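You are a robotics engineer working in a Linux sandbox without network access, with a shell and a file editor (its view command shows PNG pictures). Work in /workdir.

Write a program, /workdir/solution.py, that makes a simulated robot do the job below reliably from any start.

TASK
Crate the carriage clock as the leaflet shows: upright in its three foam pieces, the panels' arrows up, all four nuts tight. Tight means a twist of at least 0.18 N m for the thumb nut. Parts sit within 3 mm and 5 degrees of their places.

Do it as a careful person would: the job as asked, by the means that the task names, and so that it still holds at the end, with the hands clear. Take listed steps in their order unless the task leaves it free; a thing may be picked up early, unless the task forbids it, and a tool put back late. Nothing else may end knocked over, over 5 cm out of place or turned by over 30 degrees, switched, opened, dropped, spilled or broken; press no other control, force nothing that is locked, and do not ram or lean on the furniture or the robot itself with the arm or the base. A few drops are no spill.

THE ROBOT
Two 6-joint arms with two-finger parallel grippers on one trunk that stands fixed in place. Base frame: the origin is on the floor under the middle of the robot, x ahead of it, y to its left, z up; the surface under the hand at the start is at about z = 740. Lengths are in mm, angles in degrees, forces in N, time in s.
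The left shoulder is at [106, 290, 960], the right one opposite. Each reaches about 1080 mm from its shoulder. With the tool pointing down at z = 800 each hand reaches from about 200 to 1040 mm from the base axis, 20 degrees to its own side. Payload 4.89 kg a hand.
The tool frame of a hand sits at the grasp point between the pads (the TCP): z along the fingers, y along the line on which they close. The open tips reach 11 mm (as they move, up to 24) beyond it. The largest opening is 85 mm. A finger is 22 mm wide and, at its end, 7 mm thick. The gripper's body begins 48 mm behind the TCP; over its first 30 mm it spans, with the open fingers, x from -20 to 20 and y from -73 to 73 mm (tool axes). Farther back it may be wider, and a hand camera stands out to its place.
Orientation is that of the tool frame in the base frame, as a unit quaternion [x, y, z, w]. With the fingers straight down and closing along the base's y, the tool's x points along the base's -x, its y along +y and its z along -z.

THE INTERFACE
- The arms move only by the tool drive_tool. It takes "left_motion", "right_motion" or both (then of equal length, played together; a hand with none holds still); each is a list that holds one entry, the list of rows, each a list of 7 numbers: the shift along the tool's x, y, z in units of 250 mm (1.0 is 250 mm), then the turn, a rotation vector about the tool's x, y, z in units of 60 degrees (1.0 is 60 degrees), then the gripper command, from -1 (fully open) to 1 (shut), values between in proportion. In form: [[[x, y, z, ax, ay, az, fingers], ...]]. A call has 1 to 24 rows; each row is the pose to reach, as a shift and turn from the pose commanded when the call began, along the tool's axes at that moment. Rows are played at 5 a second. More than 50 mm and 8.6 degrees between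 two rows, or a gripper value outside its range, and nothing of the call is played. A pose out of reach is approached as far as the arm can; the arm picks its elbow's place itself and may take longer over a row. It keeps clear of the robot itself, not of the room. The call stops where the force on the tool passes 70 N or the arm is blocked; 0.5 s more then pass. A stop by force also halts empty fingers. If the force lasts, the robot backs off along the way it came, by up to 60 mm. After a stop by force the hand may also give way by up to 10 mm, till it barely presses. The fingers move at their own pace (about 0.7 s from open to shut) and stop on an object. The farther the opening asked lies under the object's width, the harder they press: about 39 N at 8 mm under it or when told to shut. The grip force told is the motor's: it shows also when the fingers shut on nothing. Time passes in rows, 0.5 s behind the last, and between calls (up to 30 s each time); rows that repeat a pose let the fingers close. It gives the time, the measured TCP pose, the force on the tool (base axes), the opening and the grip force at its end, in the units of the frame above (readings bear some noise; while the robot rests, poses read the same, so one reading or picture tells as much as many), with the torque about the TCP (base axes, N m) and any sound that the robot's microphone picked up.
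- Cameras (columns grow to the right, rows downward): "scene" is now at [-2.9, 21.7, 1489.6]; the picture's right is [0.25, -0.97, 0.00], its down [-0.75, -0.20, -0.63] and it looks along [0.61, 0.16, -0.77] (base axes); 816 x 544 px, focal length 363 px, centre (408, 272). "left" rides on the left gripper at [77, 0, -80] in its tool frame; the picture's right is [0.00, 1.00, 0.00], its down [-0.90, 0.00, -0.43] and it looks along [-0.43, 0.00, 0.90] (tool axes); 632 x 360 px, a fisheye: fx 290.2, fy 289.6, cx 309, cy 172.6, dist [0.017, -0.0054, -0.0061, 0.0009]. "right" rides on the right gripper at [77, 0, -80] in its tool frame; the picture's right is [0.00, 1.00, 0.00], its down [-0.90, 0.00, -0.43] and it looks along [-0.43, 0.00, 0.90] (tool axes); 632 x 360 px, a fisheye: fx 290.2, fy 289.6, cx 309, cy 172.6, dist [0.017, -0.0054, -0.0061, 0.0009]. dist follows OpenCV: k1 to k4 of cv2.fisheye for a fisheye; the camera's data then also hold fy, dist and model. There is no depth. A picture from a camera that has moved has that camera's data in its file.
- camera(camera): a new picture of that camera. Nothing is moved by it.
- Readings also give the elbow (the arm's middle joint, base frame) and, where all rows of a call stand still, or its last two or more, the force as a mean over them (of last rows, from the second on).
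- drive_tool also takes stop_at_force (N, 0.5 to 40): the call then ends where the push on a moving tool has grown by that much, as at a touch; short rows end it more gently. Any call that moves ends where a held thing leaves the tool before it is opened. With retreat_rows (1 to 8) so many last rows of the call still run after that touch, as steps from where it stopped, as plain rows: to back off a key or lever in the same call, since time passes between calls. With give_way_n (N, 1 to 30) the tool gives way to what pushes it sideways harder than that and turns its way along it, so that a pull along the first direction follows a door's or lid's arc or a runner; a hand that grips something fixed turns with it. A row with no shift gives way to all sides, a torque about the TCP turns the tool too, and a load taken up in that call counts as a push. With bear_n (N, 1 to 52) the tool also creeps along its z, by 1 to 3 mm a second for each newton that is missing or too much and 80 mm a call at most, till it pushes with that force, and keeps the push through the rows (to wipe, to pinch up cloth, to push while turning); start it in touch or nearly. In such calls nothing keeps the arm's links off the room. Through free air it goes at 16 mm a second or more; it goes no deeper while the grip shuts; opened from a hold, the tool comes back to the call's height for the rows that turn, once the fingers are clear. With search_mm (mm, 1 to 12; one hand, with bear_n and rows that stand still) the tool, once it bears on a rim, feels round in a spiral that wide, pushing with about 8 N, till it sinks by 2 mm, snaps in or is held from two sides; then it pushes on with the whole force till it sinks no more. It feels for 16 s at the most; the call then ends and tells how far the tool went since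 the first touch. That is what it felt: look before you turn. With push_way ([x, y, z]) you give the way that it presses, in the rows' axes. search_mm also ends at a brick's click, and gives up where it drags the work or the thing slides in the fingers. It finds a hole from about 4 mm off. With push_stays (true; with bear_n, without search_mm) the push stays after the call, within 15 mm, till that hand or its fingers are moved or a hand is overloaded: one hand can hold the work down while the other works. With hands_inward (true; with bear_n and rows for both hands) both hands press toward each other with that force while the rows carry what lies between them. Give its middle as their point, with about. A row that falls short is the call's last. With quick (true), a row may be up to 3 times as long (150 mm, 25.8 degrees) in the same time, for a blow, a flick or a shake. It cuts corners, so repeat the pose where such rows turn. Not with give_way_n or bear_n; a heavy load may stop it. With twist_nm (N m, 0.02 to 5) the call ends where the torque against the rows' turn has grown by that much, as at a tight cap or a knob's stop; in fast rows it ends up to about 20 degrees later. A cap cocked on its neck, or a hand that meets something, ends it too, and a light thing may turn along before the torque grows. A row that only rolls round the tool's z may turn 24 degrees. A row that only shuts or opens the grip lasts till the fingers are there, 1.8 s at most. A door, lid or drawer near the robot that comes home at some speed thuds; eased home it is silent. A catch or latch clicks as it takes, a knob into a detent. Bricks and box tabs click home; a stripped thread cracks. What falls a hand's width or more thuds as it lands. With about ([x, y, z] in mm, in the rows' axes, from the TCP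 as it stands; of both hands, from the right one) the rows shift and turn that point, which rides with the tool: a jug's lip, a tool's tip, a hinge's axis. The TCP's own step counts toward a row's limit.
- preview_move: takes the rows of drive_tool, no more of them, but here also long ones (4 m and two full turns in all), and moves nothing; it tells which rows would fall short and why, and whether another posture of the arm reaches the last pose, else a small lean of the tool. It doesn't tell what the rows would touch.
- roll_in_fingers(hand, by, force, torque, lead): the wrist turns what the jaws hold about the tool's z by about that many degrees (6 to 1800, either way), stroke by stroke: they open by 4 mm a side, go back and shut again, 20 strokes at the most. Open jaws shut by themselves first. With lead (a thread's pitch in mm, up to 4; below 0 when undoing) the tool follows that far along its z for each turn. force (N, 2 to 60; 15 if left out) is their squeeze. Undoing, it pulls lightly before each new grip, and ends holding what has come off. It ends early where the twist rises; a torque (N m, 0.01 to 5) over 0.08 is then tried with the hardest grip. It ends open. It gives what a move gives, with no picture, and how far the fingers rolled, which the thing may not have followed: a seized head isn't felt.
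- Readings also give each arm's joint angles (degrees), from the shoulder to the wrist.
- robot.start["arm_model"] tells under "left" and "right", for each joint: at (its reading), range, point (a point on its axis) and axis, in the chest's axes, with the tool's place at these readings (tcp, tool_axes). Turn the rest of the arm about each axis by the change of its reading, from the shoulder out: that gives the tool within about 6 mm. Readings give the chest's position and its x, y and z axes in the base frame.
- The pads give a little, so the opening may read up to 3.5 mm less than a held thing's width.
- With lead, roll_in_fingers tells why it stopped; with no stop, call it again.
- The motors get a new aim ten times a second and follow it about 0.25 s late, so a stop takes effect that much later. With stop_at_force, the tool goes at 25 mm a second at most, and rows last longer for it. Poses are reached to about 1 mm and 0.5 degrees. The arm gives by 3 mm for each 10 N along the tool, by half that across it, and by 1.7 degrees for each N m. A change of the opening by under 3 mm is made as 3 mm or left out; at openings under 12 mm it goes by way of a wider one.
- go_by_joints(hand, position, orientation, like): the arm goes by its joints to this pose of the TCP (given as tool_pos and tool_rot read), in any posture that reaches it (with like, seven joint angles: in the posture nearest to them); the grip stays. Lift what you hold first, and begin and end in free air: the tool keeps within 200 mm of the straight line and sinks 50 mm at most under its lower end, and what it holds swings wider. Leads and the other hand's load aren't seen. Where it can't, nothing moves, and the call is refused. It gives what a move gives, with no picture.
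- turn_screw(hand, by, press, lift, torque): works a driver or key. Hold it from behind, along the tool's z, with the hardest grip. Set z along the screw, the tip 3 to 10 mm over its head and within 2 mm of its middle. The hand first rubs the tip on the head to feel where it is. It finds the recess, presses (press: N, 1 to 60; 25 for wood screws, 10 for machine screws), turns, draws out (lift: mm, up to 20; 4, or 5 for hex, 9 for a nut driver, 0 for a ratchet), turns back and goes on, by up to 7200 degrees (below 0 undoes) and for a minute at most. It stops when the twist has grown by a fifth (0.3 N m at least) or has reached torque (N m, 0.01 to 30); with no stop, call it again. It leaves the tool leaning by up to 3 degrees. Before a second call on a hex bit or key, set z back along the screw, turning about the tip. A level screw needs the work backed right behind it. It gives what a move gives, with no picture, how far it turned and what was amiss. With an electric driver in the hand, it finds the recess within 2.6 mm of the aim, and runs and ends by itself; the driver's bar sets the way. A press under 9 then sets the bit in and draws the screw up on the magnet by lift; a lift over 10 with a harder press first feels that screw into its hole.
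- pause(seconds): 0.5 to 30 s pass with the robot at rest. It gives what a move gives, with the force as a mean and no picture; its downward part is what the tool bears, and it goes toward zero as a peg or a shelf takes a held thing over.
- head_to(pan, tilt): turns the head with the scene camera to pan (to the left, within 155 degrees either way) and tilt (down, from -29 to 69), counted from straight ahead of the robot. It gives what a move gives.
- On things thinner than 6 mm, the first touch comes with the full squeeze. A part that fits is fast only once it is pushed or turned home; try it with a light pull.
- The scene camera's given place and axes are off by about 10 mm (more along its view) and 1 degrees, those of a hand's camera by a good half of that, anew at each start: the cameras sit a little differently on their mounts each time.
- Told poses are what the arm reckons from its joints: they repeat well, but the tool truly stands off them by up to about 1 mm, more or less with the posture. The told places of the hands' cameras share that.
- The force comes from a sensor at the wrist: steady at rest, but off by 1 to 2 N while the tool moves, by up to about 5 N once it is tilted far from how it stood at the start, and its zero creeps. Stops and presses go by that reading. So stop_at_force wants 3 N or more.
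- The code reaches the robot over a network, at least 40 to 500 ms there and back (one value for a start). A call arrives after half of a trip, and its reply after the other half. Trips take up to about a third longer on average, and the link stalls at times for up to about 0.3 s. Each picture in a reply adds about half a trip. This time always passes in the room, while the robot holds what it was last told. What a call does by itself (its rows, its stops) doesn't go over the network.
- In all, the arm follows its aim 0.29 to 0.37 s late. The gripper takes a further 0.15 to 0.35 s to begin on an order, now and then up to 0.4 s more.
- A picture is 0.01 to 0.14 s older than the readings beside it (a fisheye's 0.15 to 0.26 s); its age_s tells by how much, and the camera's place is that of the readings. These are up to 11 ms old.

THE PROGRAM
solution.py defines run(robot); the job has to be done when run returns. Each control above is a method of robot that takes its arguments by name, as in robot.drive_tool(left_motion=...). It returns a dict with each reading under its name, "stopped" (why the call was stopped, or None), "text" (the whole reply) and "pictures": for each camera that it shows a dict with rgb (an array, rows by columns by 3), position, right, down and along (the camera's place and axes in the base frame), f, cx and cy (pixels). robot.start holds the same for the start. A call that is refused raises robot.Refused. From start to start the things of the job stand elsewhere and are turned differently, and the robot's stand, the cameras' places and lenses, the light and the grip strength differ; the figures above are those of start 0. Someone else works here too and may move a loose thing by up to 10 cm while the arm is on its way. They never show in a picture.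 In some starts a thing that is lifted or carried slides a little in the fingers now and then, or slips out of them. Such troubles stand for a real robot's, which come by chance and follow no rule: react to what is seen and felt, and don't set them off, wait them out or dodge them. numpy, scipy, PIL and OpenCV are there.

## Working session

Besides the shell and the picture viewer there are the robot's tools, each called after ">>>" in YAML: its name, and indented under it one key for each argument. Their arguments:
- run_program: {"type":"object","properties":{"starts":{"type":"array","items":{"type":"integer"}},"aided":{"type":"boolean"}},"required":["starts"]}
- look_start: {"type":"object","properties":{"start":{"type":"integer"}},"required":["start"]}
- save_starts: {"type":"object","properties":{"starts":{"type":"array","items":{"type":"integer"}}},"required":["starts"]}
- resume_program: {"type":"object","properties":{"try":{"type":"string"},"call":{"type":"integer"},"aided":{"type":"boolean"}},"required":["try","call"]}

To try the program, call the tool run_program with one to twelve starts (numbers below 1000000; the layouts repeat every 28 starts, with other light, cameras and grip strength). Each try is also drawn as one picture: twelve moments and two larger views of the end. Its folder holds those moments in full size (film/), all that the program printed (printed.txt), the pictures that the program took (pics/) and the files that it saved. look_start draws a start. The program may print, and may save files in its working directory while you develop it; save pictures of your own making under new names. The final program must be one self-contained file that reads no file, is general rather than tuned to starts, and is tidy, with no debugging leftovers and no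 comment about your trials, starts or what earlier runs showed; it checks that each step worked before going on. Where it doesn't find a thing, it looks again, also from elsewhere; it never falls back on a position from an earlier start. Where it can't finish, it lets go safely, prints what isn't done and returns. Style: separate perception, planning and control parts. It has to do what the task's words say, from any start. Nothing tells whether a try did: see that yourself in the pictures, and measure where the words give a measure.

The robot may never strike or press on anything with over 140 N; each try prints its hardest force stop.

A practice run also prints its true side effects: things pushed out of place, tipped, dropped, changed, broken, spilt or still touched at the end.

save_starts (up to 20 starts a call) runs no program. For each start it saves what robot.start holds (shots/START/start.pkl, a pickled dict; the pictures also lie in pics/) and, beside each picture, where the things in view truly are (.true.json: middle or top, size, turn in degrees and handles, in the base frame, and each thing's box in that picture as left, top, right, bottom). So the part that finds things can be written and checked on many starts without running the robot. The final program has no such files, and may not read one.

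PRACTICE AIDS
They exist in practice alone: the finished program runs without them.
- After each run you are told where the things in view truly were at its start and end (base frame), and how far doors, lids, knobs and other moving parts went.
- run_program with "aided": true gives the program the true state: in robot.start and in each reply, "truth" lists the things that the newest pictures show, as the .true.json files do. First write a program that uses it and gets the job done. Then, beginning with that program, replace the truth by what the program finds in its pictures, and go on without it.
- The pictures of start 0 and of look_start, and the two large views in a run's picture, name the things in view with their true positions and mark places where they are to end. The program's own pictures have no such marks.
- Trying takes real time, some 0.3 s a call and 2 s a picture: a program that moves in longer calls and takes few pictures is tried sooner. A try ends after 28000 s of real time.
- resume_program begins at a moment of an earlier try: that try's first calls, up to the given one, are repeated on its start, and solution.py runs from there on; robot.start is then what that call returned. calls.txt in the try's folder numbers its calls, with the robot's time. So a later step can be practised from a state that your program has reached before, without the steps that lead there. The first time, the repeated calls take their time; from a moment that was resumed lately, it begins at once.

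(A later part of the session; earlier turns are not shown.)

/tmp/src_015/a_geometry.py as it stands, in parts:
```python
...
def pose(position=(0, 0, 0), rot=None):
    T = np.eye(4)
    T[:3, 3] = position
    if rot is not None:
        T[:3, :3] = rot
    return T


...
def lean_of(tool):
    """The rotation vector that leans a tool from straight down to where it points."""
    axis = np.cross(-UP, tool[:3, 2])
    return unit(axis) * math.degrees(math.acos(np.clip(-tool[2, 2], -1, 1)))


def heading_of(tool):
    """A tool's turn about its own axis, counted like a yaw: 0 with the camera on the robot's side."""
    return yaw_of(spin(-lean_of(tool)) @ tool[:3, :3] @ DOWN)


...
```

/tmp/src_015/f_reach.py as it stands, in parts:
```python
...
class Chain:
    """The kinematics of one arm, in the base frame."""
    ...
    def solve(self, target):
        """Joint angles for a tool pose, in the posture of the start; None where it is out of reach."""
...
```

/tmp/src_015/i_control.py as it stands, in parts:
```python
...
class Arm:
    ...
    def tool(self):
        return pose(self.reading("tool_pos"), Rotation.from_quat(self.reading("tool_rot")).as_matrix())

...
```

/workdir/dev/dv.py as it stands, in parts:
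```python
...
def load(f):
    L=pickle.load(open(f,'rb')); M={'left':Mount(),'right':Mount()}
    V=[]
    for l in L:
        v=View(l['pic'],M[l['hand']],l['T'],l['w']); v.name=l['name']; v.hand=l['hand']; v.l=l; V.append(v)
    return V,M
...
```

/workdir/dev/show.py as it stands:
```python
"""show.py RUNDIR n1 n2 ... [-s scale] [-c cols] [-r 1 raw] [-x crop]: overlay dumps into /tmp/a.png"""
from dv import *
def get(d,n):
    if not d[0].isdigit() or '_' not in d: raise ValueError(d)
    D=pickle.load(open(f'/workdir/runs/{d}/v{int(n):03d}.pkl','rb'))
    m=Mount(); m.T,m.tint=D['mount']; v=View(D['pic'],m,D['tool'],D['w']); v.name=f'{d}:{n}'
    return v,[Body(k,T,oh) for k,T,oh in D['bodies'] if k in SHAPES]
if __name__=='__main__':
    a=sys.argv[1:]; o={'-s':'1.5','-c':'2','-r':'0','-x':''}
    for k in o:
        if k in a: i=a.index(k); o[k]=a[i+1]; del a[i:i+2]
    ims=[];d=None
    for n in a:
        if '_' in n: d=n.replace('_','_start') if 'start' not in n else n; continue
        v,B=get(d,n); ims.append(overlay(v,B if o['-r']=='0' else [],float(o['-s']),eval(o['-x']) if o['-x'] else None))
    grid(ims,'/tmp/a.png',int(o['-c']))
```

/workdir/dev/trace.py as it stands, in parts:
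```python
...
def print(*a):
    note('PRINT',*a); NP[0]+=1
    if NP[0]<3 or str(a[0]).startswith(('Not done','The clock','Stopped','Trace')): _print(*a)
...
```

View /tmp/a.png

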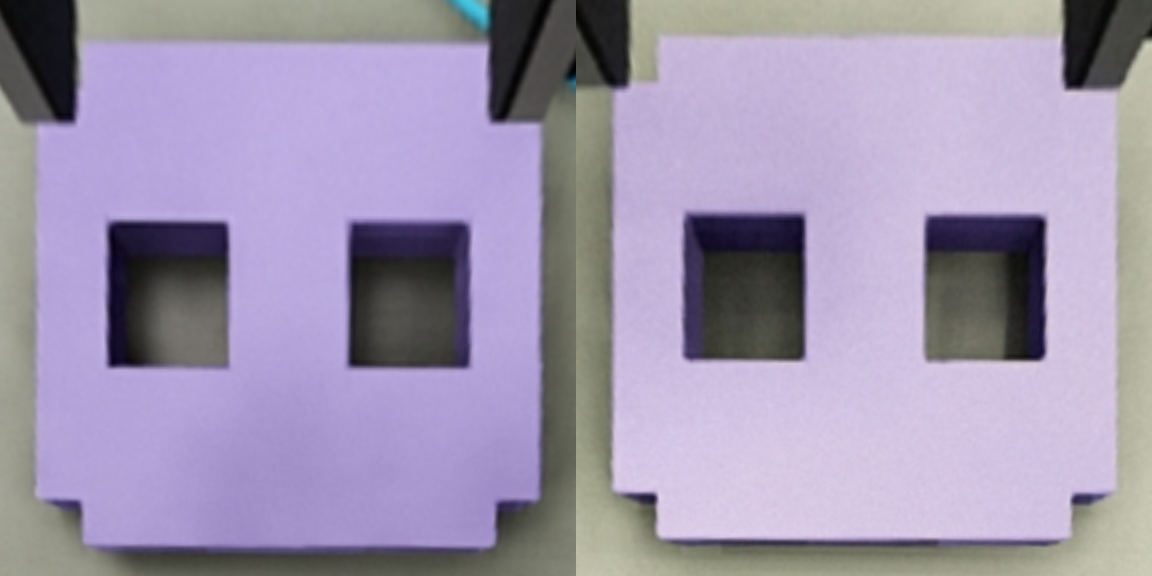

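```bash
cd /workdir; for k in cradle clock collar post panel pad top bar nut; do echo "$k: $(grep -h "  track $k" runs/015_start*/log.txt | sed -e 's/np.float64(//g; s/.*track [a-z]* \[\([0-9.-]*\).*/\1/' | sort -n | awk '{a[NR]=$1} END{print NR, a[int(NR*.1)+1], a[int(NR*.5)+1], a[int(NR*.9)]}')"; done; g(){ echo "--- $1 $2"; W=140 dev/lg 015 $1 | grep -m${5:-1} -B$3 -A$4 "$2" | sed -e 's/ e\[.*//'; }; g 1 "PRINT post" 24 0 1; g 3 "PRINT panel" 6 0 2; W=140 dev/lg 015 6 "===== 1 " | grep -E "load|height|view" | head -24
```

```text
cradle: 40 0.74 0.79 0.82
clock: 38 0.63 0.69 0.77
collar: 40 0.8 0.83 0.86
post: 165 0.72 0.83 0.88
panel: 147 0.46 0.79 0.86
pad: 24 0.46 0.53 0.59
top: 32 0.68 0.82 0.84
bar: 31 0.71 0.83 0.85
nut: 85 0.74 0.81 0.85
--- 1 PRINT post
   #143 drive r  6 t 292.4 [511.3 -452.5 891.6] F[-0.1 -0.4 2.7] w 48.1 0.1  
   #144 drive r  11 t 293.2 [511.3 -452.5 891.6] F[-0.2 -0.2 2.7] w 48.1 0.2  
   #145 drive r  11 t 294.1 [511.3 -452.5 891.6] F[0.1 -0.4 2.8] w 48.1 0.1  
   #146 drive r  7 t 294.9 [511.3 -452.5 891.6] F[-0.1 -0.4 2.5] w 48.1 0.1  
  view 57 r
   #148 drive r  6 t 295.9 [511.3 -452.5 891.6] F[-0.3 -0.3 2.7] w 48.1 0.0  
   #149 drive r  18 t 296.7 [511.3 -452.5 891.6] F[-0.3 -0.3 2.5] w 48.1 0.0  
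   #150 drive r  6 t 297.6 [511.3 -452.6 891.6] F[-0.2 -0.1 2.8] w 48.1 0.1  
  view 58 r
   #152 drive r  6 t 298.6 [511.3 -452.5 891.6] F[-0.3 -0.2 2.7] w 48.1 0.1  
   #153 drive r  16 t 299.5 [511.3 -452.5 891.6] F[-0.3 -0.2 2.9] w 48.1 0.0  
   #154 drive r  7 t 300.3 [511.3 -452.5 891.6] F[-0.2 -0.2 2.5] w 48.1 0.0  
  view 59 r
   #156 drive r  6 t 301.4 [511.3 -452.5 891.6] F[-0.3 -0.5 2.9] w 48.1 0.0  
   #157 drive r  17 t 302.2 [511.3 -452.5 891.6] F[-0.1 -0.1 2.7] w 48.1 0.0  
   #158 drive r  6 t 303.1 [511.3 -452.5 891.6] F[-0.2 -0.3 2.8] w 48.1 0.1  
  view 60 r
   #160 drive r  6 t 304.1 [511.3 -452.5 891.6] F[-0.3 -0.5 2.6] w 48.1 0.1  
   #161 drive r  11 t 304.9 [511.3 -452.5 891.6] F[-0.3 -0.3 2.8] w 48.1 0.0  
   #162 drive r  11 t 305.8 [511.3 -452.5 891.6] F[-0.2 -0.2 2.9] w 48.1 0.2  
   #163 drive r  7 t 306.6 [511.3 -452.5 891.6] F[-0.4 -0.2 2.7] w 48.1 0.0  
  view 61 r
  crate [0.0 -0.02 0.11] 262 [70.94  3.93 -0.   -0.    0.   -3.28]
SETBACK fetch the crate is not where it was
PRINT post: the crate is not where it was
--- 3 PRINT panel
  track panel [0.51 0.43 0.32] [ 0.89  0.24 -0.07 -0.47  0.07 -0.93]
   #244 drive l saf=4.0 2 t 645.3 [589.8 -259.4 903.8] F[-0.3 0.9 0.5] w 22.0 0.1  
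  view 88 l
  track panel [0.62 0.43 0.67] [15.55 12.84  1.83  2.99 -0.28 -0.25]
   #246 drive l  7 t 648.2 [589.6 -259.4 961.1] F[0.2 1.0 -0.3] w 22.0 0.0  
SETBACK fetch the panel lies otherwise than planned
PRINT panel: the panel lies otherwise than planned
== plan panel left slot [ 592 -276  802] tilt 2 lean 0 heading 71 open 14 22 cost 9.21
   #247 drive l  4 t 650.9 [587.3 -274.8 957.5] F[-0.1 1.3 0.3] w 13.9 0.1  
  view 89 l
  track panel [0.69 0.64 0.73] [-16.59  -7.08  -1.09  -3.69  -0.03   0.84]
   #249 drive l  4 t 652.9 [587.7 -274.9 962.6] F[0.5 0.9 0.2] w 13.9 0.1  
SETBACK fetch the panel lies otherwise than planned
PRINT panel: the panel lies otherwise than planned
  view 36 l
  view 37 l
  view 38 l
  load clock [0.53 0.51] [ 0.04 -0.05  0.    0.   -0.   -0.  ]
  view 39 l
  load clock [0.52 0.44] [-0.3   0.01 -0.    0.   -0.   -0.  ]
  view 40 l
  load clock [0.38 0.34 0.34 0.36 0.38] [-2.49 -0.73  6.4   0.99 -1.52  0.07]
  view 41 l
  load clock [0.48 0.43 0.4 0.39 0.35] [ 0.07 -0.   -0.   -0.    0.    0.  ]
  height 17.97
  view 42 l
  load clock [0.46 0.45 0.42 0.37 0.25] [ 0.43 -0.02 -0.    0.    0.   -0.  ]
  view 43 l
  load clock [0.45 0.46 0.43 0.38 0.2] [-0.61  0.08 -0.52  0.57  1.1   0.09]
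  view 44 l
  load clock [0.57 0.46] [-0.   -0.07  0.    0.    0.    0.  ]
  height 18.72
  view 45 l
  load clock [0.56 0.54] [-0.24  0.04 -0.    0.    0.   -0.  ]
  view 46 l
  load clock [0.58 0.5] [ 0.06 -0.03 -0.    0.    0.    0.  ]
  view 47 l
  load clock [0.55 0.45] [ 0.   -0.03 -0.    0.    0.    0.  ]
```

```bash
cd /workdir; W=190 dev/lg 015 1 | grep -E "^==|#(11[0-9]|12[0-9]|13[0-4]) " | grep -B14 -A3 "#134" | cut -c1-190; W=150 dev/lg 015 1 | grep -A12 "PRINT post: the crate" | sed -e 's/ e\[.*//'; cat src/f_reach.py | sed -n 8,90p
```

```text
   #117 drive l saf=4.0 2 t 245.9 [439.2 -109.7 904.0] F[0.1 -0.4 -0.2] w 48.1 0.1   e[0.4 -0.3 -0.4] c[0.2 0.1 0.5] a0.4
   #119 drive l saf=4.0 8 t 248.9 [438.2 -109.1 862.1] F[0.2 -0.1 -0.1] w 47.7 0.0   e[-0.3 0.4 -0.1] c[-0.1 0.1 0.5] a0.2
   #120 drive l  2 t 250.9 [438.3 -109.1 862.3] F[0.2 -0.3 0.1] w 30.0 33.5   e[0.1 0.0 0.2] c[-0.0 0.1 0.7] a0.1
   #121 drive l saf=3.9000000000000004 4 t 256.3 [438.4 -108.7 979.9] F[0.0 0.0 -1.2] w 30.0 33.8   e[0.1 0.4 0.2] c[-0.2 0.8 0.9] a0.1
   #123 drive l  5 t 258.2 [438.3 -108.7 1041.0] F[0.0 -0.1 -1.2] w 30.0 33.4   e[-0.1 0.0 -0.0] c[-0.4 1.1 0.8] a0.0
   #124 drive l  17 t 262.2 [575.6 163.6 1047.2] F[0.0 -0.5 -0.4] w 30.0 33.4   e[0.4 -0.4 -0.6] c[-0.8 1.2 -0.7] a0.2
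   #125 drive l  5 t 263.9 [643.7 163.8 1048.6] F[-0.3 -0.2 -0.9] w 30.0 33.8   e[-0.3 -0.2 0.8] c[-1.1 1.1 0.1] a0.2
   #127 drive l saf=5 2 t 265.4 [643.2 163.5 1036.3] F[-0.1 -0.4 -0.1] w 30.0 33.7   e[0.3 0.1 -0.3] c[-0.8 1.2 -0.2] a0.3
   #129 drive l saf=4 19 t 274.6 [643.6 162.8 880.2] F[0.1 0.0 0.4] w 30.0 33.4 r19 (left hand): TOUCH  
   #130 drive l  2 t 276.0 [643.6 162.8 880.2] F[0.1 -0.1 0.4] w 48.5 0.1   e[0.0 0.0 0.0] c[0.0 0.0 0.0] a0.0
   #131 drive l  11 t 278.9 [643.5 162.7 940.4] F[-0.3 -0.1 -0.8] w 48.5 0.2   e[-0.1 -0.1 0.2] c[-0.1 -0.1 0.2] a0.0
===== 4 post call 132 t 278.9 real 509
== plan post right slot [ 526 -148  803] tilt 0 lean 0 heading -99 open 48 48 cost 3.86
   #133 drive l  6 t 281.6 [574.6 163.0 946.4] F[0.3 -0.2 -0.2] w 48.5 0.0   e[-0.3 0.3 -0.1] c[-0.4 0.2 0.1] a0.0
   #134 drive l  17 t 285.6 [401.1 700.3 1079.6] F[0.1 -0.5 -0.4] w 48.5 0.1   e[1.1 0.3 -0.4] c[0.7 0.5 -0.3] a0.3
== plan post right slot [ 526 -148  803] tilt 0 lean 0 heading -99 open 48 48 cost 3.15
== plan post right slot [ 579 -459  794] tilt 0 lean 0 heading -88 open 48 48 cost 2.56
===== 5 post call 215 t 376.1 real 631
PRINT post: the crate is not where it was
== plan post right slot [ 526 -148  803] tilt 0 lean 0 heading -99 open 48 48 cost 3.15
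   #165 drive r  6 t 311.2 [511.3 -452.5 891.6] F[-0.2 -0.4 2.7] w 48.1 0.0  
   #166 drive r  13 t 312.0 [511.3 -452.5 891.6] F[-0.3 -0.3 2.5] w 48.1 0.1  
   #167 drive r  12 t 312.9 [511.3 -452.5 891.6] F[-0.3 -0.4 2.7] w 48.1 0.1  
   #168 drive r  6 t 313.7 [511.3 -452.5 891.6] F[-0.6 -0.4 2.8] w 48.1 0.0  
  view 62 r
  track post [0.0 -0.03 -0.03] [ 0.02  0.03 -0.77  0.03 -0.02 -0.  ]
   #170 drive r  8 t 314.9 [511.3 -452.5 891.6] F[-0.3 -0.1 2.6] w 48.1 0.1  
SETBACK fetch the post is not where it was
PRINT post: the post is not where it was
   #171 drive r  17 t 315.8 [511.3 -452.5 891.6] F[-0.4 -0.1 2.9] w 48.1 0.0  
   #172 drive r  7 t 316.7 [511.3 -452.5 891.6] F[-0.2 -0.4 2.7] w 48.1 0.1  
WRIST_BACK, WRIST_RADIUS = 242.0, 60.0


class Chain:
    """The kinematics of one arm, in the base frame."""

    MARGINS = np.array([5.0, 5.0, 14.0, 5.0, 5.0, 6.0])

    def __init__(self, model, chest):
        self.moving = [k for k, (low, high) in enumerate(model["range"]) if low < high]
        self.zero = np.array(model["at"])[self.moving]
        self.low, self.high = np.array(model["range"])[self.moving].T
        self.points = apply(chest, model["point"])[self.moving]
        self.axes = unit(np.array(model["axis"])[self.moving] @ chest[:3, :3].T)
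        self.tool = chest @ pose(model["tcp"], np.transpose(model["tool_axes"]))
        self.yaw_signs = np.sign([self.axes[0, 2], -self.axes[5] @ self.tool[:3, 2]])
        self.shoulder = self.points[0]
        self.home = np.array([450.0, self.shoulder[1] / 2, 1000.0])

    def stretch(self, tool):
        """A rough cost of how far out and across the arm has to reach; infinite where it surely can't."""
        distance = np.linalg.norm(tool[:3, 3] - WRIST_BACK * tool[:3, 2] - self.shoulder)
        across = max(0.0, -tool[1, 3] * np.sign(self.shoulder[1]))
        return math.inf if distance > 950 else (distance / 800) ** 4 + (across / 150) ** 2

    def wrist_points(self, joints):
        """Points along the middle of the wrist's links."""
        tool, points, _ = self.forward(joints)
        points[5] = backed(tool, WRIST_BACK)[:3, 3]
        return points_along(np.stack([points[2:5], points[3:6]], 1), 6).reshape(-1, 3)[3:]

    def forward(self, joints):
        """The tool's pose, and a point and the direction of each joint's axis."""
        turns = spin(self.axes * (joints - self.zero)[:, None])
        T, points, axes = np.eye(4), [], []
        for point, axis, turn in zip(self.points, self.axes, turns):
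            points.append(apply(T, point))
            axes.append(T[:3, :3] @ axis)
            T = T @ pose(point - turn @ point, turn)
        return T @ self.tool, np.array(points), np.array(axes)

    def solve(self, target):
        """Joint angles for a tool pose, in the posture of the start; None where it is out of reach."""
        if math.isinf(self.stretch(target)):
            return None
        joints = self.zero.copy()
        joints[5] += self.yaw_signs[1] * wrap(heading_of(target) - heading_of(self.tool))
        for _ in range(25):
            T, points, axes = self.forward(joints)
            error = np.concatenate([target[:3, 3] - T[:3, 3], 4 * rotvec_of(target[:3, :3] @ T[:3, :3].T)])
            if np.abs(error).max() < 1.0:
                joints[5] = wrap(joints[5])
                inside = (joints > self.low + self.MARGINS) & (joints < self.high - self.MARGINS)
                return joints if inside.all() else None
            J = np.vstack([np.radians(np.cross(axes, T[:3, 3] - points)).T, 4 * axes.T])
            step = np.linalg.solve(J.T @ J + 0.02 * np.eye(6), J.T @ error)
            joints = joints + step * min(1.0, 25.0 / np.abs(step).max())
            joints[2] = max(joints[2], 8.0)
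        return None

    def turn_between(self, start, goal):
        """The change of heading that takes the wrist from one pose to another without unwinding."""
        turn = wrap(heading_of(goal) - heading_of(start))
        a, b = self.solve(start), self.solve(goal)
        if a is None or b is None:
            return turn
        by_joints = self.yaw_signs @ (b - a)[[0, 5]]
        return by_joints + wrap(turn - by_joints)


def leg(start, goal, turn, step):
    """Tool poses along a straight line, eased at both ends, with the heading changing by the given turn."""
    heading, lean, swing = heading_of(start), lean_of(start), lean_of(goal) - lean_of(start)
    way = goal[:3, 3] - start[:3, 3]
    rows = max(np.linalg.norm(way) / step, (abs(turn) + np.linalg.norm(swing)) / 7.5)
    speeds = np.ones(max(1, math.ceil(rows)))
    if rows > 0.3:
        speeds = np.concatenate([[0.4], speeds, [0.4, 0.1]])
    return [tool_pose(start[:3, 3] + share * way, heading + share * turn, lean + share * swing)
            for share in np.cumsum(speeds) / speeds.sum()]
```

```bash
cd /workdir; W=190 dev/lg 015 1 | grep -E "^==|#(13[5-9]|14[0-1]) " | grep -A7 "#135" | cut -c1-190; W=120 dev/lg 015 1 | grep -B1 -A30 "PRINT post: the post is not" | sed -e 's/ e\[.*//' | grep -v "511.3 -452" | head -12;  W=190 dev/lg 015 1 | grep -B3 -A1 -E "#(11[0-4]) " | grep -E "^==|drive r" | head; cat > /tmp/q.py <<'E'
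from show import *
st=pickle.load(open('/workdir/runs/015_start1/state_04.pkl','rb'))['start']
c=Chain(st['arm_model']['right'],pose(st['chest position'],np.transpose(st['chest axes'])))
print(c.low,c.high)
v,B=get('015_start1',57); print(v.tool.round(2),heading_of(v.tool),lean_of(v.tool),c.solve(v.tool))
E
dev/py /tmp/q.py; grep -h "drive r" runs/015_start1/log.txt | grep -B12 -m1 "511.3 -452" | cut -c1-150
```

```text
   #135 drive r  6 t 286.6 [512.9 -460.1 890.4] F[-0.2 0.2 2.6] w 48.1 0.1   e[113.0 -0.2 -15.1] c[269.4 240.6 -308.7] a0.0
   #136 drive r  16 t 287.4 [512.9 -460.1 890.4] F[-0.3 -0.1 2.6] w 48.1 0.1   e[113.0 -555.4 -79.8] c[258.5 -314.4 -448.6] a59.8
   #137 drive r  7 t 288.2 [511.2 -452.3 892.0] F[-0.8 -0.2 2.9] w 48.1 0.0   e[-23.7 -547.6 -78.2] c[212.5 -647.6 -428.6] a59.2
   #139 drive r  6 t 289.6 [511.3 -452.6 891.6] F[-0.1 -0.4 2.7] w 48.1 0.0   e[111.4 -0.3 -12.4] c[106.2 -647.7 -463.7] a0.1
   #140 drive r  16 t 290.5 [511.3 -452.5 891.6] F[-0.2 -0.4 2.7] w 48.1 0.0   e[111.4 -547.8 -118.4] c[-43.8 -1196.1 -406.2] a59.1
   #141 drive r  7 t 291.3 [511.3 -452.5 891.6] F[-0.2 -0.3 2.8] w 48.1 0.0   e[-63.6 -547.8 -118.4] c[10.3 -1531.5 -358.6] a59.1
== plan post right slot [ 526 -148  803] tilt 0 lean 0 heading -99 open 48 48 cost 3.15
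== plan post right slot [ 579 -459  794] tilt 0 lean 0 heading -88 open 48 48 cost 2.56
SETBACK fetch the post is not where it was
PRINT post: the post is not where it was
  view 63 r
  view 64 r
  view 65 r
  view 66 r
  view 67 r
  view 68 r
FOUND lacking {} low []
== plan post right slot [ 579 -459  794] tilt 0 lean 0 heading -88 open 48 48 cost 2.56
   #49 drive r saf=3.9000000000000004 6 t 91.0 [503.8 -25.2 954.8] F[-0.8 0.6 -0.1] w 30.0 34.0   e[-0.3 -0.4 0.3] c[-0.5 -0.5 0.8] a0.2 M [-0.12, -0.
   #51 drive r  11 t 94.1 [539.4 -263.8 952.5] F[-0.7 1.2 1.5] w 30.0 34.5   e[0.5 0.7 0.0] c[-0.2 0.2 1.0] a0.3 M [-0.17, 0.12, -0.12]
   #52 drive r  10 t 96.8 [567.8 -460.1 949.6] F[-1.1 1.0 2.1] w 30.0 33.6   e[0.2 -0.1 -1.0] c[-0.0 0.1 1.0] a0.2 M [-0.17, 0.21, -0.14]
   #53 drive r saf=5 3 t 102.2 [567.2 -460.1 829.8] F[-1.1 0.9 2.6] w 30.0 33.8   e[-0.4 -0.1 -0.4] c[-0.3 -0.3 0.6] a0.4 M [-0.15, 0.28, -0.09]
   #55 drive r saf=3 14 t 105.2 [567.5 -460.0 806.0] F[-1.0 1.5 2.8] w 30.0 33.9 r12 (right hand): TOUCH   M [-0.16, 0.24, -0.13]
   #56 drive r  2 t 106.7 [567.5 -460.0 806.0] F[-1.1 1.3 2.8] w 48.1 0.0   e[0.0 0.0 0.0] c[0.0 0.0 0.0] a0.2 M [-0.16, 0.25, -0.14]
   #57 drive r  11 t 109.5 [567.6 -459.5 866.0] F[-1.2 -0.1 2.1] w 48.1 0.0   e[0.1 0.5 0.0] c[0.1 0.5 0.0] a0.2 M [-0.07, 0.15, -0.02]
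   #58 drive r  11 t 112.0 [513.0 -459.8 890.4] F[-0.7 -0.3 2.8] w 48.1 0.1   e[112.6 -0.3 -13.7] c[112.7 0.2 -13.7] a0.0 M [-0.05, 0.29, 0.03]
   #59 drive r  12 t 112.9 [513.1 -459.8 890.3] F[-0.7 -0.1 2.8] w 48.1 0.1   e[113.1 240.2 -189.7] c[225.8 240.4 -203.4] a59.8 M [-0.05, 0.28, 0.02]
   #135 drive r  6 t 286.6 [512.9 -460.1 890.4] F[-0.2 0.2 2.6] w 48.1 0.1   e[113.0 -0.2 -15.1] c[269.4 240.6 -308.7] a0.0 M [-0.1, 0.28, -0.03]
   #136 drive r  16 t 287.4 [512.9 -460.1 890.4] F[-0.3 -0.1 2.6] w 48.1 0.1   e[113.0 -555.4 -79.8] c[258.5 -314.4 -448.6] a59.8 M [-0.07, 0.28, -0.0
   #137 drive r  7 t 288.2 [511.2 -452.3 892.0] F[-0.8 -0.2 2.9] w 48.1 0.0   e[-23.7 -547.6 -78.2] c[212.5 -647.6 -428.6] a59.2 M [-0.04, 0.28, 0.03]
   #139 drive r  6 t 289.6 [511.3 -452.6 891.6] F[-0.1 -0.4 2.7] w 48.1 0.0   e[111.4 -0.3 -12.4] c[106.2 -647.7 -463.7] a0.1 M [-0.03, 0.3, 0.05]Traceback (most recent call last):
  File "/tmp/q.py", line 3, in <module>
    c=Chain(st['arm_model']['right'],pose(st['chest position'],np.transpose(st['chest axes'])))
      ^^^^^
NameError: name 'Chain' is not defined
```

```bash
cd /workdir; dev/py dev/show.py 015_3 87 88 -s 1.9 -c 1; W=140 dev/lg 015 3 | grep -E "== plan panel|track panel" | head -5
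```

```text
== plan panel left slot [ 558 -248  800] tilt 0 lean 0 heading 72 open 14 22 cost 10.85
  track panel [0.84] [-1.28  0.21 -0.26 -0.55 -0.01  0.03]
  track panel [0.84] [ 0.34  0.01 -0.8   0.03 -0.02 -0.02]
  track panel [0.89] [-0.74  0.03 -1.23  0.03  0.27 -0.02]
== plan panel left slot [ 588 -258  801] tilt 0 lean 0 heading 72 open 22 22 cost 8.83
```

View /tmp/a.png

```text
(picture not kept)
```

```bash
cd /workdir; cat src/d_finding.py
```

```text
from c_camera import *


# ======================================================================
# Perception: finding the parts
# ======================================================================

def picture_lines(view):
    """The straight edges in a picture, as pairs of rays in the camera's frame."""
    focal, middle = view.lens.focal[0], np.array([440.0, 250.0])
    flat = grid_points(np.arange(2 * middle[1]), np.arange(2 * middle[0]))[:, ::-1] - middle
    source = view.lens.project(np.column_stack([flat, np.full(len(flat), focal)]).astype(np.float32))
    straight = cv2.remap(view.rgb, source.reshape(int(2 * middle[1]), -1, 2), None, cv2.INTER_LINEAR)
    detector = cv2.createLineSegmentDetector()
    found = [detector.detect((np.sqrt(straight[..., k] + 12.0) * 15.5).astype(np.uint8))[0] for k in (0, 2)]
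    ends = np.concatenate([f.reshape(-1, 2, 2) for f in found if f is not None] + [np.zeros((0, 2, 2))]) - middle
    rays = unit(np.concatenate([ends, np.full((len(ends), 2, 1), focal)], 2))
    long = np.linalg.norm(rays[:, 0] - rays[:, 1], axis=1) * focal > 12
    return rays[long & view.clear[view.cells(view.lens.project(rays.mean(1)))]]


def points_along(lines, count):
    shares = np.linspace(0, 1, 2 * count + 1)[1::2, None]
    return lines[:, :1] * (1 - shares) + lines[:, 1:] * shares


def line_votes(lines, views):
    """How many of the views show an edge along each line in space."""
    points = points_along(lines.astype(np.float32), 6)
    votes = np.zeros(len(lines))
    for view in views:
        pixels = view.project(points)
        nearness = view.edge_nearness(pixels, np.gradient(pixels, axis=1)) * view.clear[view.cells(pixels)]
        votes += np.clip(2.5 * nearness.mean(1) - 1, 0, 1)
    return votes


def space_lines(views):
    """Straight edges over the bench, as pairs of points: each is cut by two views and confirmed by more."""
    eyes = np.array([view.camera[:3, 3] for view in views])
    rays = [picture_lines(view) @ view.camera[:3, :3].T for view in views]
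    normals = [unit(np.cross(r[:, 0], r[:, 1])) for r in rays]
    found = []
    for a, eye in enumerate(eyes):
        near = np.argsort(np.linalg.norm(eyes - eye, axis=1))[1:10]
        lines, owners = [np.zeros((0, 2, 3))], [np.zeros(0, int)]
        for b in near[:5]:
            slopes = np.einsum("aek,bk->abe", rays[a], normals[b])
            ranges = (normals[b] @ (eyes[b] - eye))[:, None] / np.where(np.abs(slopes) > 0.06, slopes, np.inf)
            heights = eye[2] + ranges * rays[a][:, None, :, 2]
            i, j = np.nonzero(((ranges > 100) & (ranges < 800) & (heights > TABLE_Z - 6)).all(2))
            cut = eye + ranges[i, j, :, None] * rays[a][i]
            way = rays[b][j, 1] - rays[b][j, 0]
            shares = np.einsum("nek,nk->ne", unit(cut - eyes[b]) - rays[b][j, :1], way) / (way * way).sum(1)[:, None]
            overlap = np.diff(np.clip(shares, 0, 1))[:, 0] > 0.4 * np.maximum(np.ptp(shares, axis=1), 1)
            lines.append(cut[overlap])
            owners.append(i[overlap])
        lines, owners = np.concatenate(lines), np.concatenate(owners)
        votes = line_votes(lines, [views[b] for b in near])
        order = np.argsort(-votes)
        best = order[np.unique(owners[order], return_index=True)[1]]
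        found += [(votes[k], lines[k]) for k in best if votes[k] > min(2.4, 0.7 * len(near))]
    lines = np.array([line for _, line in sorted(found, key=lambda f: -f[0])]).reshape(-1, 2, 3)
    return lines[distinct(np.hstack([lines.mean(1), np.abs(lines[:, 1] - lines[:, 0]) / 2]), 3.0)]


def distinct(points, radius):
    """Indices of the points that have no earlier one within a radius."""
    pairs = cKDTree(points).query_pairs(radius, output_type="ndarray")
    return np.setdiff1d(np.arange(len(points)), pairs[:, 1])


@dataclass
class Look:
    """How a kind of thing looks, how many there are, and on what heights over the bench it is kept."""
    count: int
    colour: str
    rests: tuple = (0.0,)
    spread: tuple = RESTING
    mark: tuple = None       # a box that is white on one side only: the dial, the label
    doubt: float = 0.03      # how much merit a wrong pose can gain from reflections and shadows


LOOKS = {
    "base": Look(1, "plywood"),
    "cradle": Look(1, "black"),
    "collar": Look(1, "white"),
    "pad": Look(1, "pink"),
    "clock": Look(1, "brass", mark=block(24, 0, 26, 50, y=-22.5), doubt=0.12),
    "top": Look(1, "plywood", mark=block(76, 30, 6, 6, y=-32)),
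    "bar": Look(2, "mahogany"),
    "post": Look(4, "pine", (0.0, 8.0)),
    "panel": Look(4, "plywood", (6.0,), (8, 8, 0.7, 4, 0.5, 5)),
    "rack": Look(1, "plywood"),
    "pegboard": Look(1, "plywood"),
    "nut": Look(4, "red", doubt=0.07),
}
LIKELY, SURE = 0.45, 0.58      # merits of a find


def frames_along(ways, hints):
    """Rotations with their x along the ways and their y nearest to the hints."""
    x = unit(ways)
    y = unit(hints - x * (x * hints).sum(-1, keepdims=True))
    return np.stack([x, y, np.cross(x, y)], -1)


def place_all(stack, points):
    return points @ stack[:, :3, :3].transpose(0, 2, 1) + stack[:, None, :3, 3]


def guesses_on_lines(shape, lines, roll_step):
    """Poses that lay an edge of a shape along a line, from one of its ends."""
    ridges = np.array(shape.ridges)
    ridges = np.concatenate([ridges, ridges[:, [1, 0, 2]]])
    lines = np.concatenate([lines, lines[:, ::-1]])
    sizes, lengths = (np.linalg.norm(a[:, 1] - a[:, 0], axis=1) for a in (ridges, lines))
    i, j = np.nonzero((sizes > 22) & (lengths[:, None] > 0.45 * sizes) & (lengths[:, None] < sizes + 8))
    ours = frames_along(ridges[:, 1] - ridges[:, 0], ridges[:, 2]).transpose(0, 2, 1)
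    theirs = frames_along(lines[:, 1] - lines[:, 0], np.array([0.01, 0.0, 1.0]))
    for roll in range(0, 360, roll_step):
        rots = (theirs @ rot_x(roll))[i] @ ours[j]
        yield poses(lines[i, 0] - np.einsum("nab,nb->na", rots, ridges[j, 0]), rots)


def guesses_for_nuts(views, highest):
    """Poses of a nut, flat and tipped, wherever the views agree on red."""
    eyes = np.array([view.camera[:3, 3] for view in views])
    spots = [np.zeros((0, 3))]
    for view in views:
        pixels = np.argwhere(cv2.erode((view.mask("red") & view.clear).astype(np.uint8), np.ones((5, 5))))[::5, ::-1]
        spots += [view.hits_plane(pixels, z) for z in np.arange(TABLE_Z + 7, highest + 15, 7)]
    spots = np.unique(np.rint(np.concatenate(spots) / 3.5), axis=0) * 3.5
    spots = spots[np.linalg.norm(spots[:, None, :2] - eyes[:, :2], axis=2).min(1) < 300]
    spots = spots[colour_share(spots[:, None] + grid_points((-5, 5), (-5, 5), (0,)), views, "red") > 0.6]
    for tip, heading in [(0, 0)] + list(itertools.product(range(25, 180, 22), range(0, 360, 30))):
        rot = rot_z(heading) @ rot_y(tip)
        yield poses(spots - rot @ SHAPES["nut"].centre, rot)


def heights_of(shape, stack):
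    """How far a shape's lowest corner lies over the bench in each pose."""
    return (stack[:, 2, :3] @ shape.hull.T).min(1) + stack[:, 2, 3] - TABLE_Z


def is_upright(T):
    return T[..., 2, 2] > math.cos(math.radians(8))


def set_down(kind, stack):
    """Poses that are nearly those of a thing as it is kept, made so exactly; and which these are."""
    shape, rests = SHAPES[kind], np.array(LOOKS[kind].rests)
    if kind == "post":
        stack = np.where(stack[:, 2:3, 2:3] < 0, stack @ END_OVER_END, stack)
    misfit = stack[:, 2, 3, None] + shape.bounds[0, 2] - TABLE_Z - rests
    kept = is_upright(stack) & (np.abs(misfit).min(1) < 9)
    level = stack.copy()
    level[:, :3, :3] = frames_along(stack[:, :3, 0] * (1, 1, 0), np.cross(UP, stack[:, :3, 0]))
    level[:, :3, 3] += (stack[:, :3, :3] - level[:, :3, :3]) @ (shape.bounds[1] * UP)
    level[:, 2, 3] = TABLE_Z + rests[np.abs(misfit).argmin(1)] - shape.bounds[0, 2]
    return np.where(kept[:, None, None], level, stack), kept


def inside_share(points, bodies, margin):
    """For each set of points in a stack: the share that lies in the bodies, or within a margin of them."""
    flat = points.reshape(-1, 3)
    inside = np.zeros(len(flat), bool)
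    for body in bodies:
        local = apply(inv(body.world), flat)
        near = within(local, body.shape.bounds, margin)
        inside[near] |= box_distance(local[near], body.shape.solids) < margin
    return inside.reshape(points.shape[:-1]).mean(-1)


def mean_edge_votes(shape, stack, views, count=48):
    votes, seen = np.zeros(len(stack)), np.full(len(stack), count / 2)
    for view in views:
        near = np.linalg.norm(stack[:, :2, 3] - view.camera[:2, 3], axis=1) < 340
        more = edge_votes(shape, stack[near], view, count)
        votes[near] += more[0]
        seen[near] += more[1]
    return votes / seen


def climb(body, views, spread, rounds=(1.0, 0.6, 0.3), count=300, riders=()):
    """Move a body to the pose with the most edge votes among random ones around it, ever nearer."""
    random = np.random.default_rng(1)
    pivot = pose(body.shape.centre)
    shapes = [(body.shape, pose())] + [(rider.shape, rider.T) for rider in riders]
    for scale in rounds:
        twists = random.normal(size=(count, 6)) * spread * scale * (np.arange(count) > 0)[:, None]
        moves = pivot @ poses(twists[:, :3], spin(twists[:, 3:])) @ inv(pivot)
        votes = sum(edge_votes(shape, body.pose_in(view) @ moves @ T, view, 90)[0]
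                    for view in views for shape, T in shapes)
        body.T = body.T @ moves[votes.argmax()]


def best_views(body, views, count):
    """The nearest of the views that show most of a body."""
    def worth(view):
        shown = view.clear[view.cells(view.project(apply(body.world, body.shape.inner[:20])))].mean()
        return shown / np.linalg.norm(body.centre - view.camera[:3, 3])
    return sorted(views, key=worth, reverse=True)[:count]


def shown_share(body, view, others):
    """How much of a body a view should show."""
    points = apply(body.world, body.shape.inner[:30])
    others = [other for other in others if other is not body]
    return (view.clear[view.cells(view.project(points))] & ~hidden(points, view, others, fingers=False)).mean()


def seen_share(points, colour, views, others):
    """Like colour_share for one set of points, without those that other bodies hide."""
    hits, seen = 0, 3
    for view in views:
        cells = view.cells(view.project(points))
        shown = view.clear[cells] & ~hidden(points, view, others, fingers=False)
        hits, seen = hits + (view.mask(colour)[cells] & shown).sum(), seen + shown.sum()
    return hits / seen


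def merit(body, views, others, colour_needed=0.77):
    """How well edges and colour speak for a body that was just fitted."""
    points = apply(body.pose_in(views[0]), body.shape.inner[:60])
    others = [other for other in others if other is not body]
    return body.support * min(1.0, seen_share(points, LOOKS[body.kind].colour, views, others) / colour_needed)


def turn_right_way(body, views, others):
    """Of the quarter turns about a body's own axis, take the one that its grooves or marks speak for."""
    mark = LOOKS[body.kind].mark
    if body.kind != "post" and not mark:
        return
    others = [other for other in others if other is not body]
    turns = [Body(body.kind, body.world @ pose(rot=rot_z(turn))) for turn in range(0, 360, 90)]
    worth = []
    for turned in turns:
        fit({}, views, others, [turned], reaches=())
        worth.append(turned.support)
        if mark:
            spots = apply(turned.T, grid_points(*[np.linspace(*ends, 4) for ends in np.reshape(mark, (3, 2))]))
            plain = seen_share(spots, LOOKS[body.kind].colour, views, others + [turned])
            worth[-1] += seen_share(spots, "paper", views, others + [turned]) - plain
    best = int(np.argmax(worth))
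    body.T, body.support = body.T @ pose(rot=rot_z(90 * best)), turns[best].support


class Finder:
    """Finds things in a set of views."""

    def __init__(self, views):
        self.views = views
        self.lines = space_lines(views)

    def guesses(self, kind, known, anyhow):
        """Likely poses, the best first: as things are kept, or lying anyhow and anywhere."""
        shape, colour = SHAPES[kind], LOOKS[kind].colour
        highest = 190 if anyhow else 20
        tumbles = anyhow or kind in ("post", "nut")
        if kind == "nut":
            stacks = guesses_for_nuts(self.views, TABLE_Z + highest)
        else:
            points = points_along(self.lines, 4)
            around = points[:, None] + grid_points((-4, 4), (-4, 4), (0,))[:, None]
            fresh = inside_share(points, known, 3.0) < 0.7
            fresh &= colour_share(around, self.views, colour).max(1) > 0.4
            stacks = guesses_on_lines(shape, self.lines[fresh], 15 if tumbles else 90)
        likely = []
        for stack in stacks:
            stack, kept = set_down(kind, stack)
            heights = heights_of(shape, stack)
            stack = stack[kept | tumbles & (heights > -5) & (heights < highest)]
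            likely.append(stack)
        stack = np.concatenate(likely)
        stack = stack[np.unique(np.rint(self.signature(shape, stack) / 3), axis=0, return_index=True)[1]]
        worth = mean_edge_votes(shape, stack, self.views, 16)
        stack = stack[np.argsort(-worth)[:6000]]
        points = place_all(stack, shape.inner[:16])
        worth = mean_edge_votes(shape, stack, self.views, 64) * colour_share(points, self.views, colour) ** 0.5
        stack = stack[np.argsort(-worth * (inside_share(points, known, -1.0) < 0.2))[:1500]]
        return stack[distinct(self.signature(shape, stack), 5.0)]

    @staticmethod
    def signature(shape, stack):
        """Numbers that are alike for poses that fill the same room."""
        arms = stack[:, :3, :3] * (shape.bounds[1] - shape.centre)
        spread = (arms @ arms.transpose(0, 2, 1))[:, [0, 1, 2, 0, 0, 1], [0, 1, 2, 1, 2, 2]] / shape.radius
        twist = (np.abs(arms[:, :2]).sum(2) if shape.ridges else np.zeros((len(stack), 0)))
        return np.hstack([place_all(stack, shape.centre[None])[:, 0], spread, twist])

    def settle(self, body, known, colour_needed=0.77):
        """Fit a guess to the views; tells its merit."""
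        views = best_views(body, self.views, 6)
        for reaches in ((5, 3), (3, 2)):
            level, kept = set_down(body.kind, body.T[None])
            body.T = level[0]
            spread = LOOKS[body.kind].spread if kept[0] else FREE
            if reaches[0] > 3:
                climb(body, views, np.minimum(spread, (4, 4, 4, 3, 3, 3)))
            else:
                turn_right_way(body, views, known)
            fit({body: spread}, views, known, reaches=reaches)
        return merit(body, views, known, colour_needed)

    def find(self, kind, count, known, least, anyhow=False):
        """Up to so many bodies of a kind that are not among the known ones and have some merit."""
        tried = []

        def clashes(body, bodies):
            return inside_share(apply(body.T, body.shape.inner[:40])[None], bodies, 0.5)[0] > 0.25

        for T in self.guesses(kind, known, anyhow):
            sure = [body for worth, body in tried if worth > SURE]
            if len(sure) >= count and len(tried) > count + 1 or len(tried) > 8 + 3 * count:
                break
            body = Body(kind, T)
            if not clashes(body, sure):
                tried.append((self.settle(body, known + sure), body))
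        found = []
        self.tried = tried  # dev
        for worth, body in sorted(tried, key=lambda t: -t[0]):
            if worth > least and len(found) < count and not clashes(body, known + found):
                found.append(body)
                body.worth = worth  # dev
        return found

    def add_missing(self, bodies, kinds, least, anyhow=False):
        """Add to a list of bodies what it lacks of some kinds."""
        for kind in kinds:
            lacking = LOOKS[kind].count - sum(body.kind == kind for body in bodies)
            if lacking > 0:
                bodies += self.find(kind, lacking, bodies, least, anyhow)
```

```bash
cd /workdir
sed -n 8,75p src/b_shapes.py; cat dev/ed.py; python3 -c "
import json,glob
f=glob.glob('/workdir/shots/0/**/*right*.true.json',recursive=True)[0]; d=json.load(open(f)); print(str(d)[:700])"; grep -h "seated c[or]" runs/015_start*/log.txt | sed -e 's/  */ /g' | cut -c1-70
```

```text
class Shape:
    """A rigid shape made of blocks (x0, x1, y0, y1, z0, z1), less some cut-outs.

    It holds boxes that hide things, solids for clearance tests, and points along its
    edges for matching with pictures. Rings (x, y, z, radius, facing) are circular edges
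    of a face that looks up (1) or down (-1), a hole's with a negative radius;
    rods (x, y, z0, z1, radius) are upright cylinders, seen by their outline.
    """

    def __init__(self, blocks=(), cuts=(), rings=(), rods=(), extras=(), step=3.0):
        self.boxes = np.zeros((0, 2, 3))
        self.ridges = []          # straight convex edges: both ends and the normal of one face
        self._rows = []
        if len(blocks):
            self._add_blocks(np.reshape(blocks, (-1, 3, 2)), np.reshape(cuts, (-1, 3, 2)), step)
        for x, y, z, radius, facing in rings:
            for a in np.linspace(0, 2 * np.pi, int(max(12, 7 * radius / step)), endpoint=False):
                c, s = math.cos(a), math.sin(a)
                wall = (c, s, 0) if radius > 0 else facing * UP
                self._add_point((x + radius * c, y + radius * s, z), (-s, c, 0), facing * UP, wall, (99, 99), 0)
        for x, y, z0, z1, radius in rods:
            for z, side in itertools.product(np.arange(z0 + 1, z1, step), (-radius, radius)):
                self._add_point((x, y, z), UP, 0 * UP, 0 * UP, (99, 99), side)
        rows = np.array(self._rows)
        self.points, self.tangents = rows[:, 0:3], rows[:, 3:6]
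        self.normals = rows[:, 6:12].reshape(-1, 2, 3)
        self.face_widths, self.bulge = rows[:, 12:14], rows[:, 14]
        self.samples = np.random.default_rng(0).permutation(np.flatnonzero(self.bulge == 0))
        self.solids = np.concatenate([self.boxes, np.reshape(extras, (-1, 3, 2)).transpose(0, 2, 1)])
        self.screens = self.boxes if len(blocks) else self.solids
        self.bounds = np.array([self.solids[:, 0].min(0), self.solids[:, 1].max(0)])
        self.corners = grid_points(*self.bounds.T)
        self.hull = np.concatenate([grid_points(*box.T) for box in self.solids])
        self.centre = self.bounds.mean(0)
        self.radius = float(np.linalg.norm(self.bounds[1] - self.centre))
        inner = (self.points - 2.5 * self.normals.sum(1))[self.samples]
        self.inner = inner[box_distance(inner, self.solids) < 0]

    def _add_point(self, point, tangent, normal_a, normal_b, widths, bulge):
        self._rows.append([*point, *tangent, *normal_a, *normal_b, *widths, bulge])

    def _add_blocks(self, blocks, cuts, step):
        planes = [np.unique(np.concatenate([blocks[:, k].ravel(), cuts[:, k].ravel()])) for k in range(3)]
        middles = np.stack(np.meshgrid(*[(p[1:] + p[:-1]) / 2 for p in planes], indexing="ij"), -1)

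        def covered(boxes):
            inside = (middles[..., None, :] > boxes[:, :, 0]) & (middles[..., None, :] < boxes[:, :, 1])
            return inside.all(-1).any(-1)

        full = covered(blocks) & ~covered(cuts)
        self.boxes = self._merge_cells(full.copy(), planes)
        for axis in range(3):
            order = [axis, (axis + 1) % 3, (axis + 2) % 3]
            self._add_edges(np.pad(full, 1).transpose(order), [planes[k] for k in order], np.eye(3)[order], step)

    @staticmethod
    def _merge_cells(left, planes):
        boxes = []
        while left.any():
            lo = np.argwhere(left)[0]
            hi = lo + 1
            for axis in range(3):
                while hi[axis] < left.shape[axis]:
                    wider = hi + np.eye(3, dtype=int)[axis]
                    if not left[tuple(map(slice, lo, wider))].all():
                        break
                    hi = wider
            left[tuple(map(slice, lo, hi))] = False
import re
def sub(f,a,b,n=1):
    s=open(f).read(); assert s.count(a)>=1,(f,a); open(f,'w').write(s.replace(a,b) if n==0 else s.replace(a,b,n))
def between(f,a,b,new):
    s=open(f).read(); i=s.index(a); j=s.index(b,i) if b else len(s); open(f,'w').write(s[:i]+new+s[j:])
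D,E,G,H,I,J=['/workdir/src/'+n for n in ('d_finding.py','e_scene.py','g_grasps.py','h_planner.py','i_control.py','j_job.py')]
{'time_s': 0.0, 'things': [{'name': 'crate base', 'centre': [577.0, 220.0, 826.0], 'size': [170.0, 170.0, 172.0], 'yaw': -92.0, 'tilt': 0, 'foot_top_z': [740.0, 912.0], 'box': [457, 70, 633, 256]}, {'name': 'foam cradle', 'centre': [486.0, 394.0, 757.0], 'size': [126.0, 126.0, 34.0], 'yaw': -82.0, 'tilt': 0, 'foot_top_z': [740.0, 774.0], 'box': [556, 42, 629, 143]}, {'name': 'foam collar', 'centre': [750.0, 567.0, 767.0], 'size': [126.0, 126.0, 54.0], 'yaw': 26.0, 'tilt': 0, 'foot_top_z': [740.0, 794.0], 'box': [571, 185, 625, 260]}, {'name': 'foam pad', 'centre': [468.0, 590.0, 750.0], 'size': [126.0, 126.0, 20.0], 'yaw': -173.0, 'tilt': 0, 'foot_top_z': [740.0, 760.0], 'box': [607, 62, 638
 seated cradle 0.78 False [-0.14 0.12 -0. -0.01 0. 0.02]
 seated collar 0.84 False [ 0.16 -0.05 0. -0. -0. 0.02]
 seated cradle 0.74 False [-0.14 -0.32 -0. -0. 0. -0.05]
 seated collar 0.85 False [-0.34 -0.77 -0. 0. -0. -0.06]
 seated cradle 0.73 False [ 0.05 -0.23 -0. -0. 0. -0.05]
 seated collar 0.84 False [ 0.09 0.31 -0. -0. 0. -0.36]
 seated cradle 0.74 False [ 0.65 -0.33 -0. -0. 0. 0.28]
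 seated collar 0.84 False [ 1.09 0.16 -0. -0. -0. 0.06]
 seated cradle 0.73 False [ 0.17 -0.44 -0.01 0. 0. -0.22]
 seated collar 0.83 False [-0.11 0.35 -0. 0. 0. 0.12]
 seated cradle 0.78 False [-0.31 0.02 -0. -0. 0. -0.09]
 seated collar 0.86 False [ 0.58 -1.29 -0. 0. -0. -0.19]
 seated cradle 0.71 False [-0.55 -0.32 -0. -0. 0. -0.35]
 seated collar 0.85 False [ 0.33 -1.02 0. 0. -0. 0.28]
 seated cradle 0.76 False [-0.29 0.14 -0. -0. 0. -0.31]
 seated collar 0.84 False [-0.58 0.52 -0. 0. 0. -0.14]
 seated cradle 0.77 False [-0.07 -0.25 -0. -0. -0. -0.2 ]
 seated collar 0.87 False [-0.52 -0.87 -0. 0. -0. -0.2 ]
 seated cradle 0.76 False [-0.53 -0.43 -0. -0. 0. 0.01]
 seated collar 0.86 False [-0.84 0.01 0. -0. 0. -0.12]
 seated cradle 0.74 False [-0.77 0.36 -0. -0. 0. 0.22]
 seated collar 0.85 False [ 0.1 -0.35 -0. 0. -0. -0.26]
 seated cradle 0.69 False [ 0.24 -0.19 -0. -0. 0. -0.33]
 seated collar 0.84 False [-0.15 1.09 0. -0. 0. -0.38]
```

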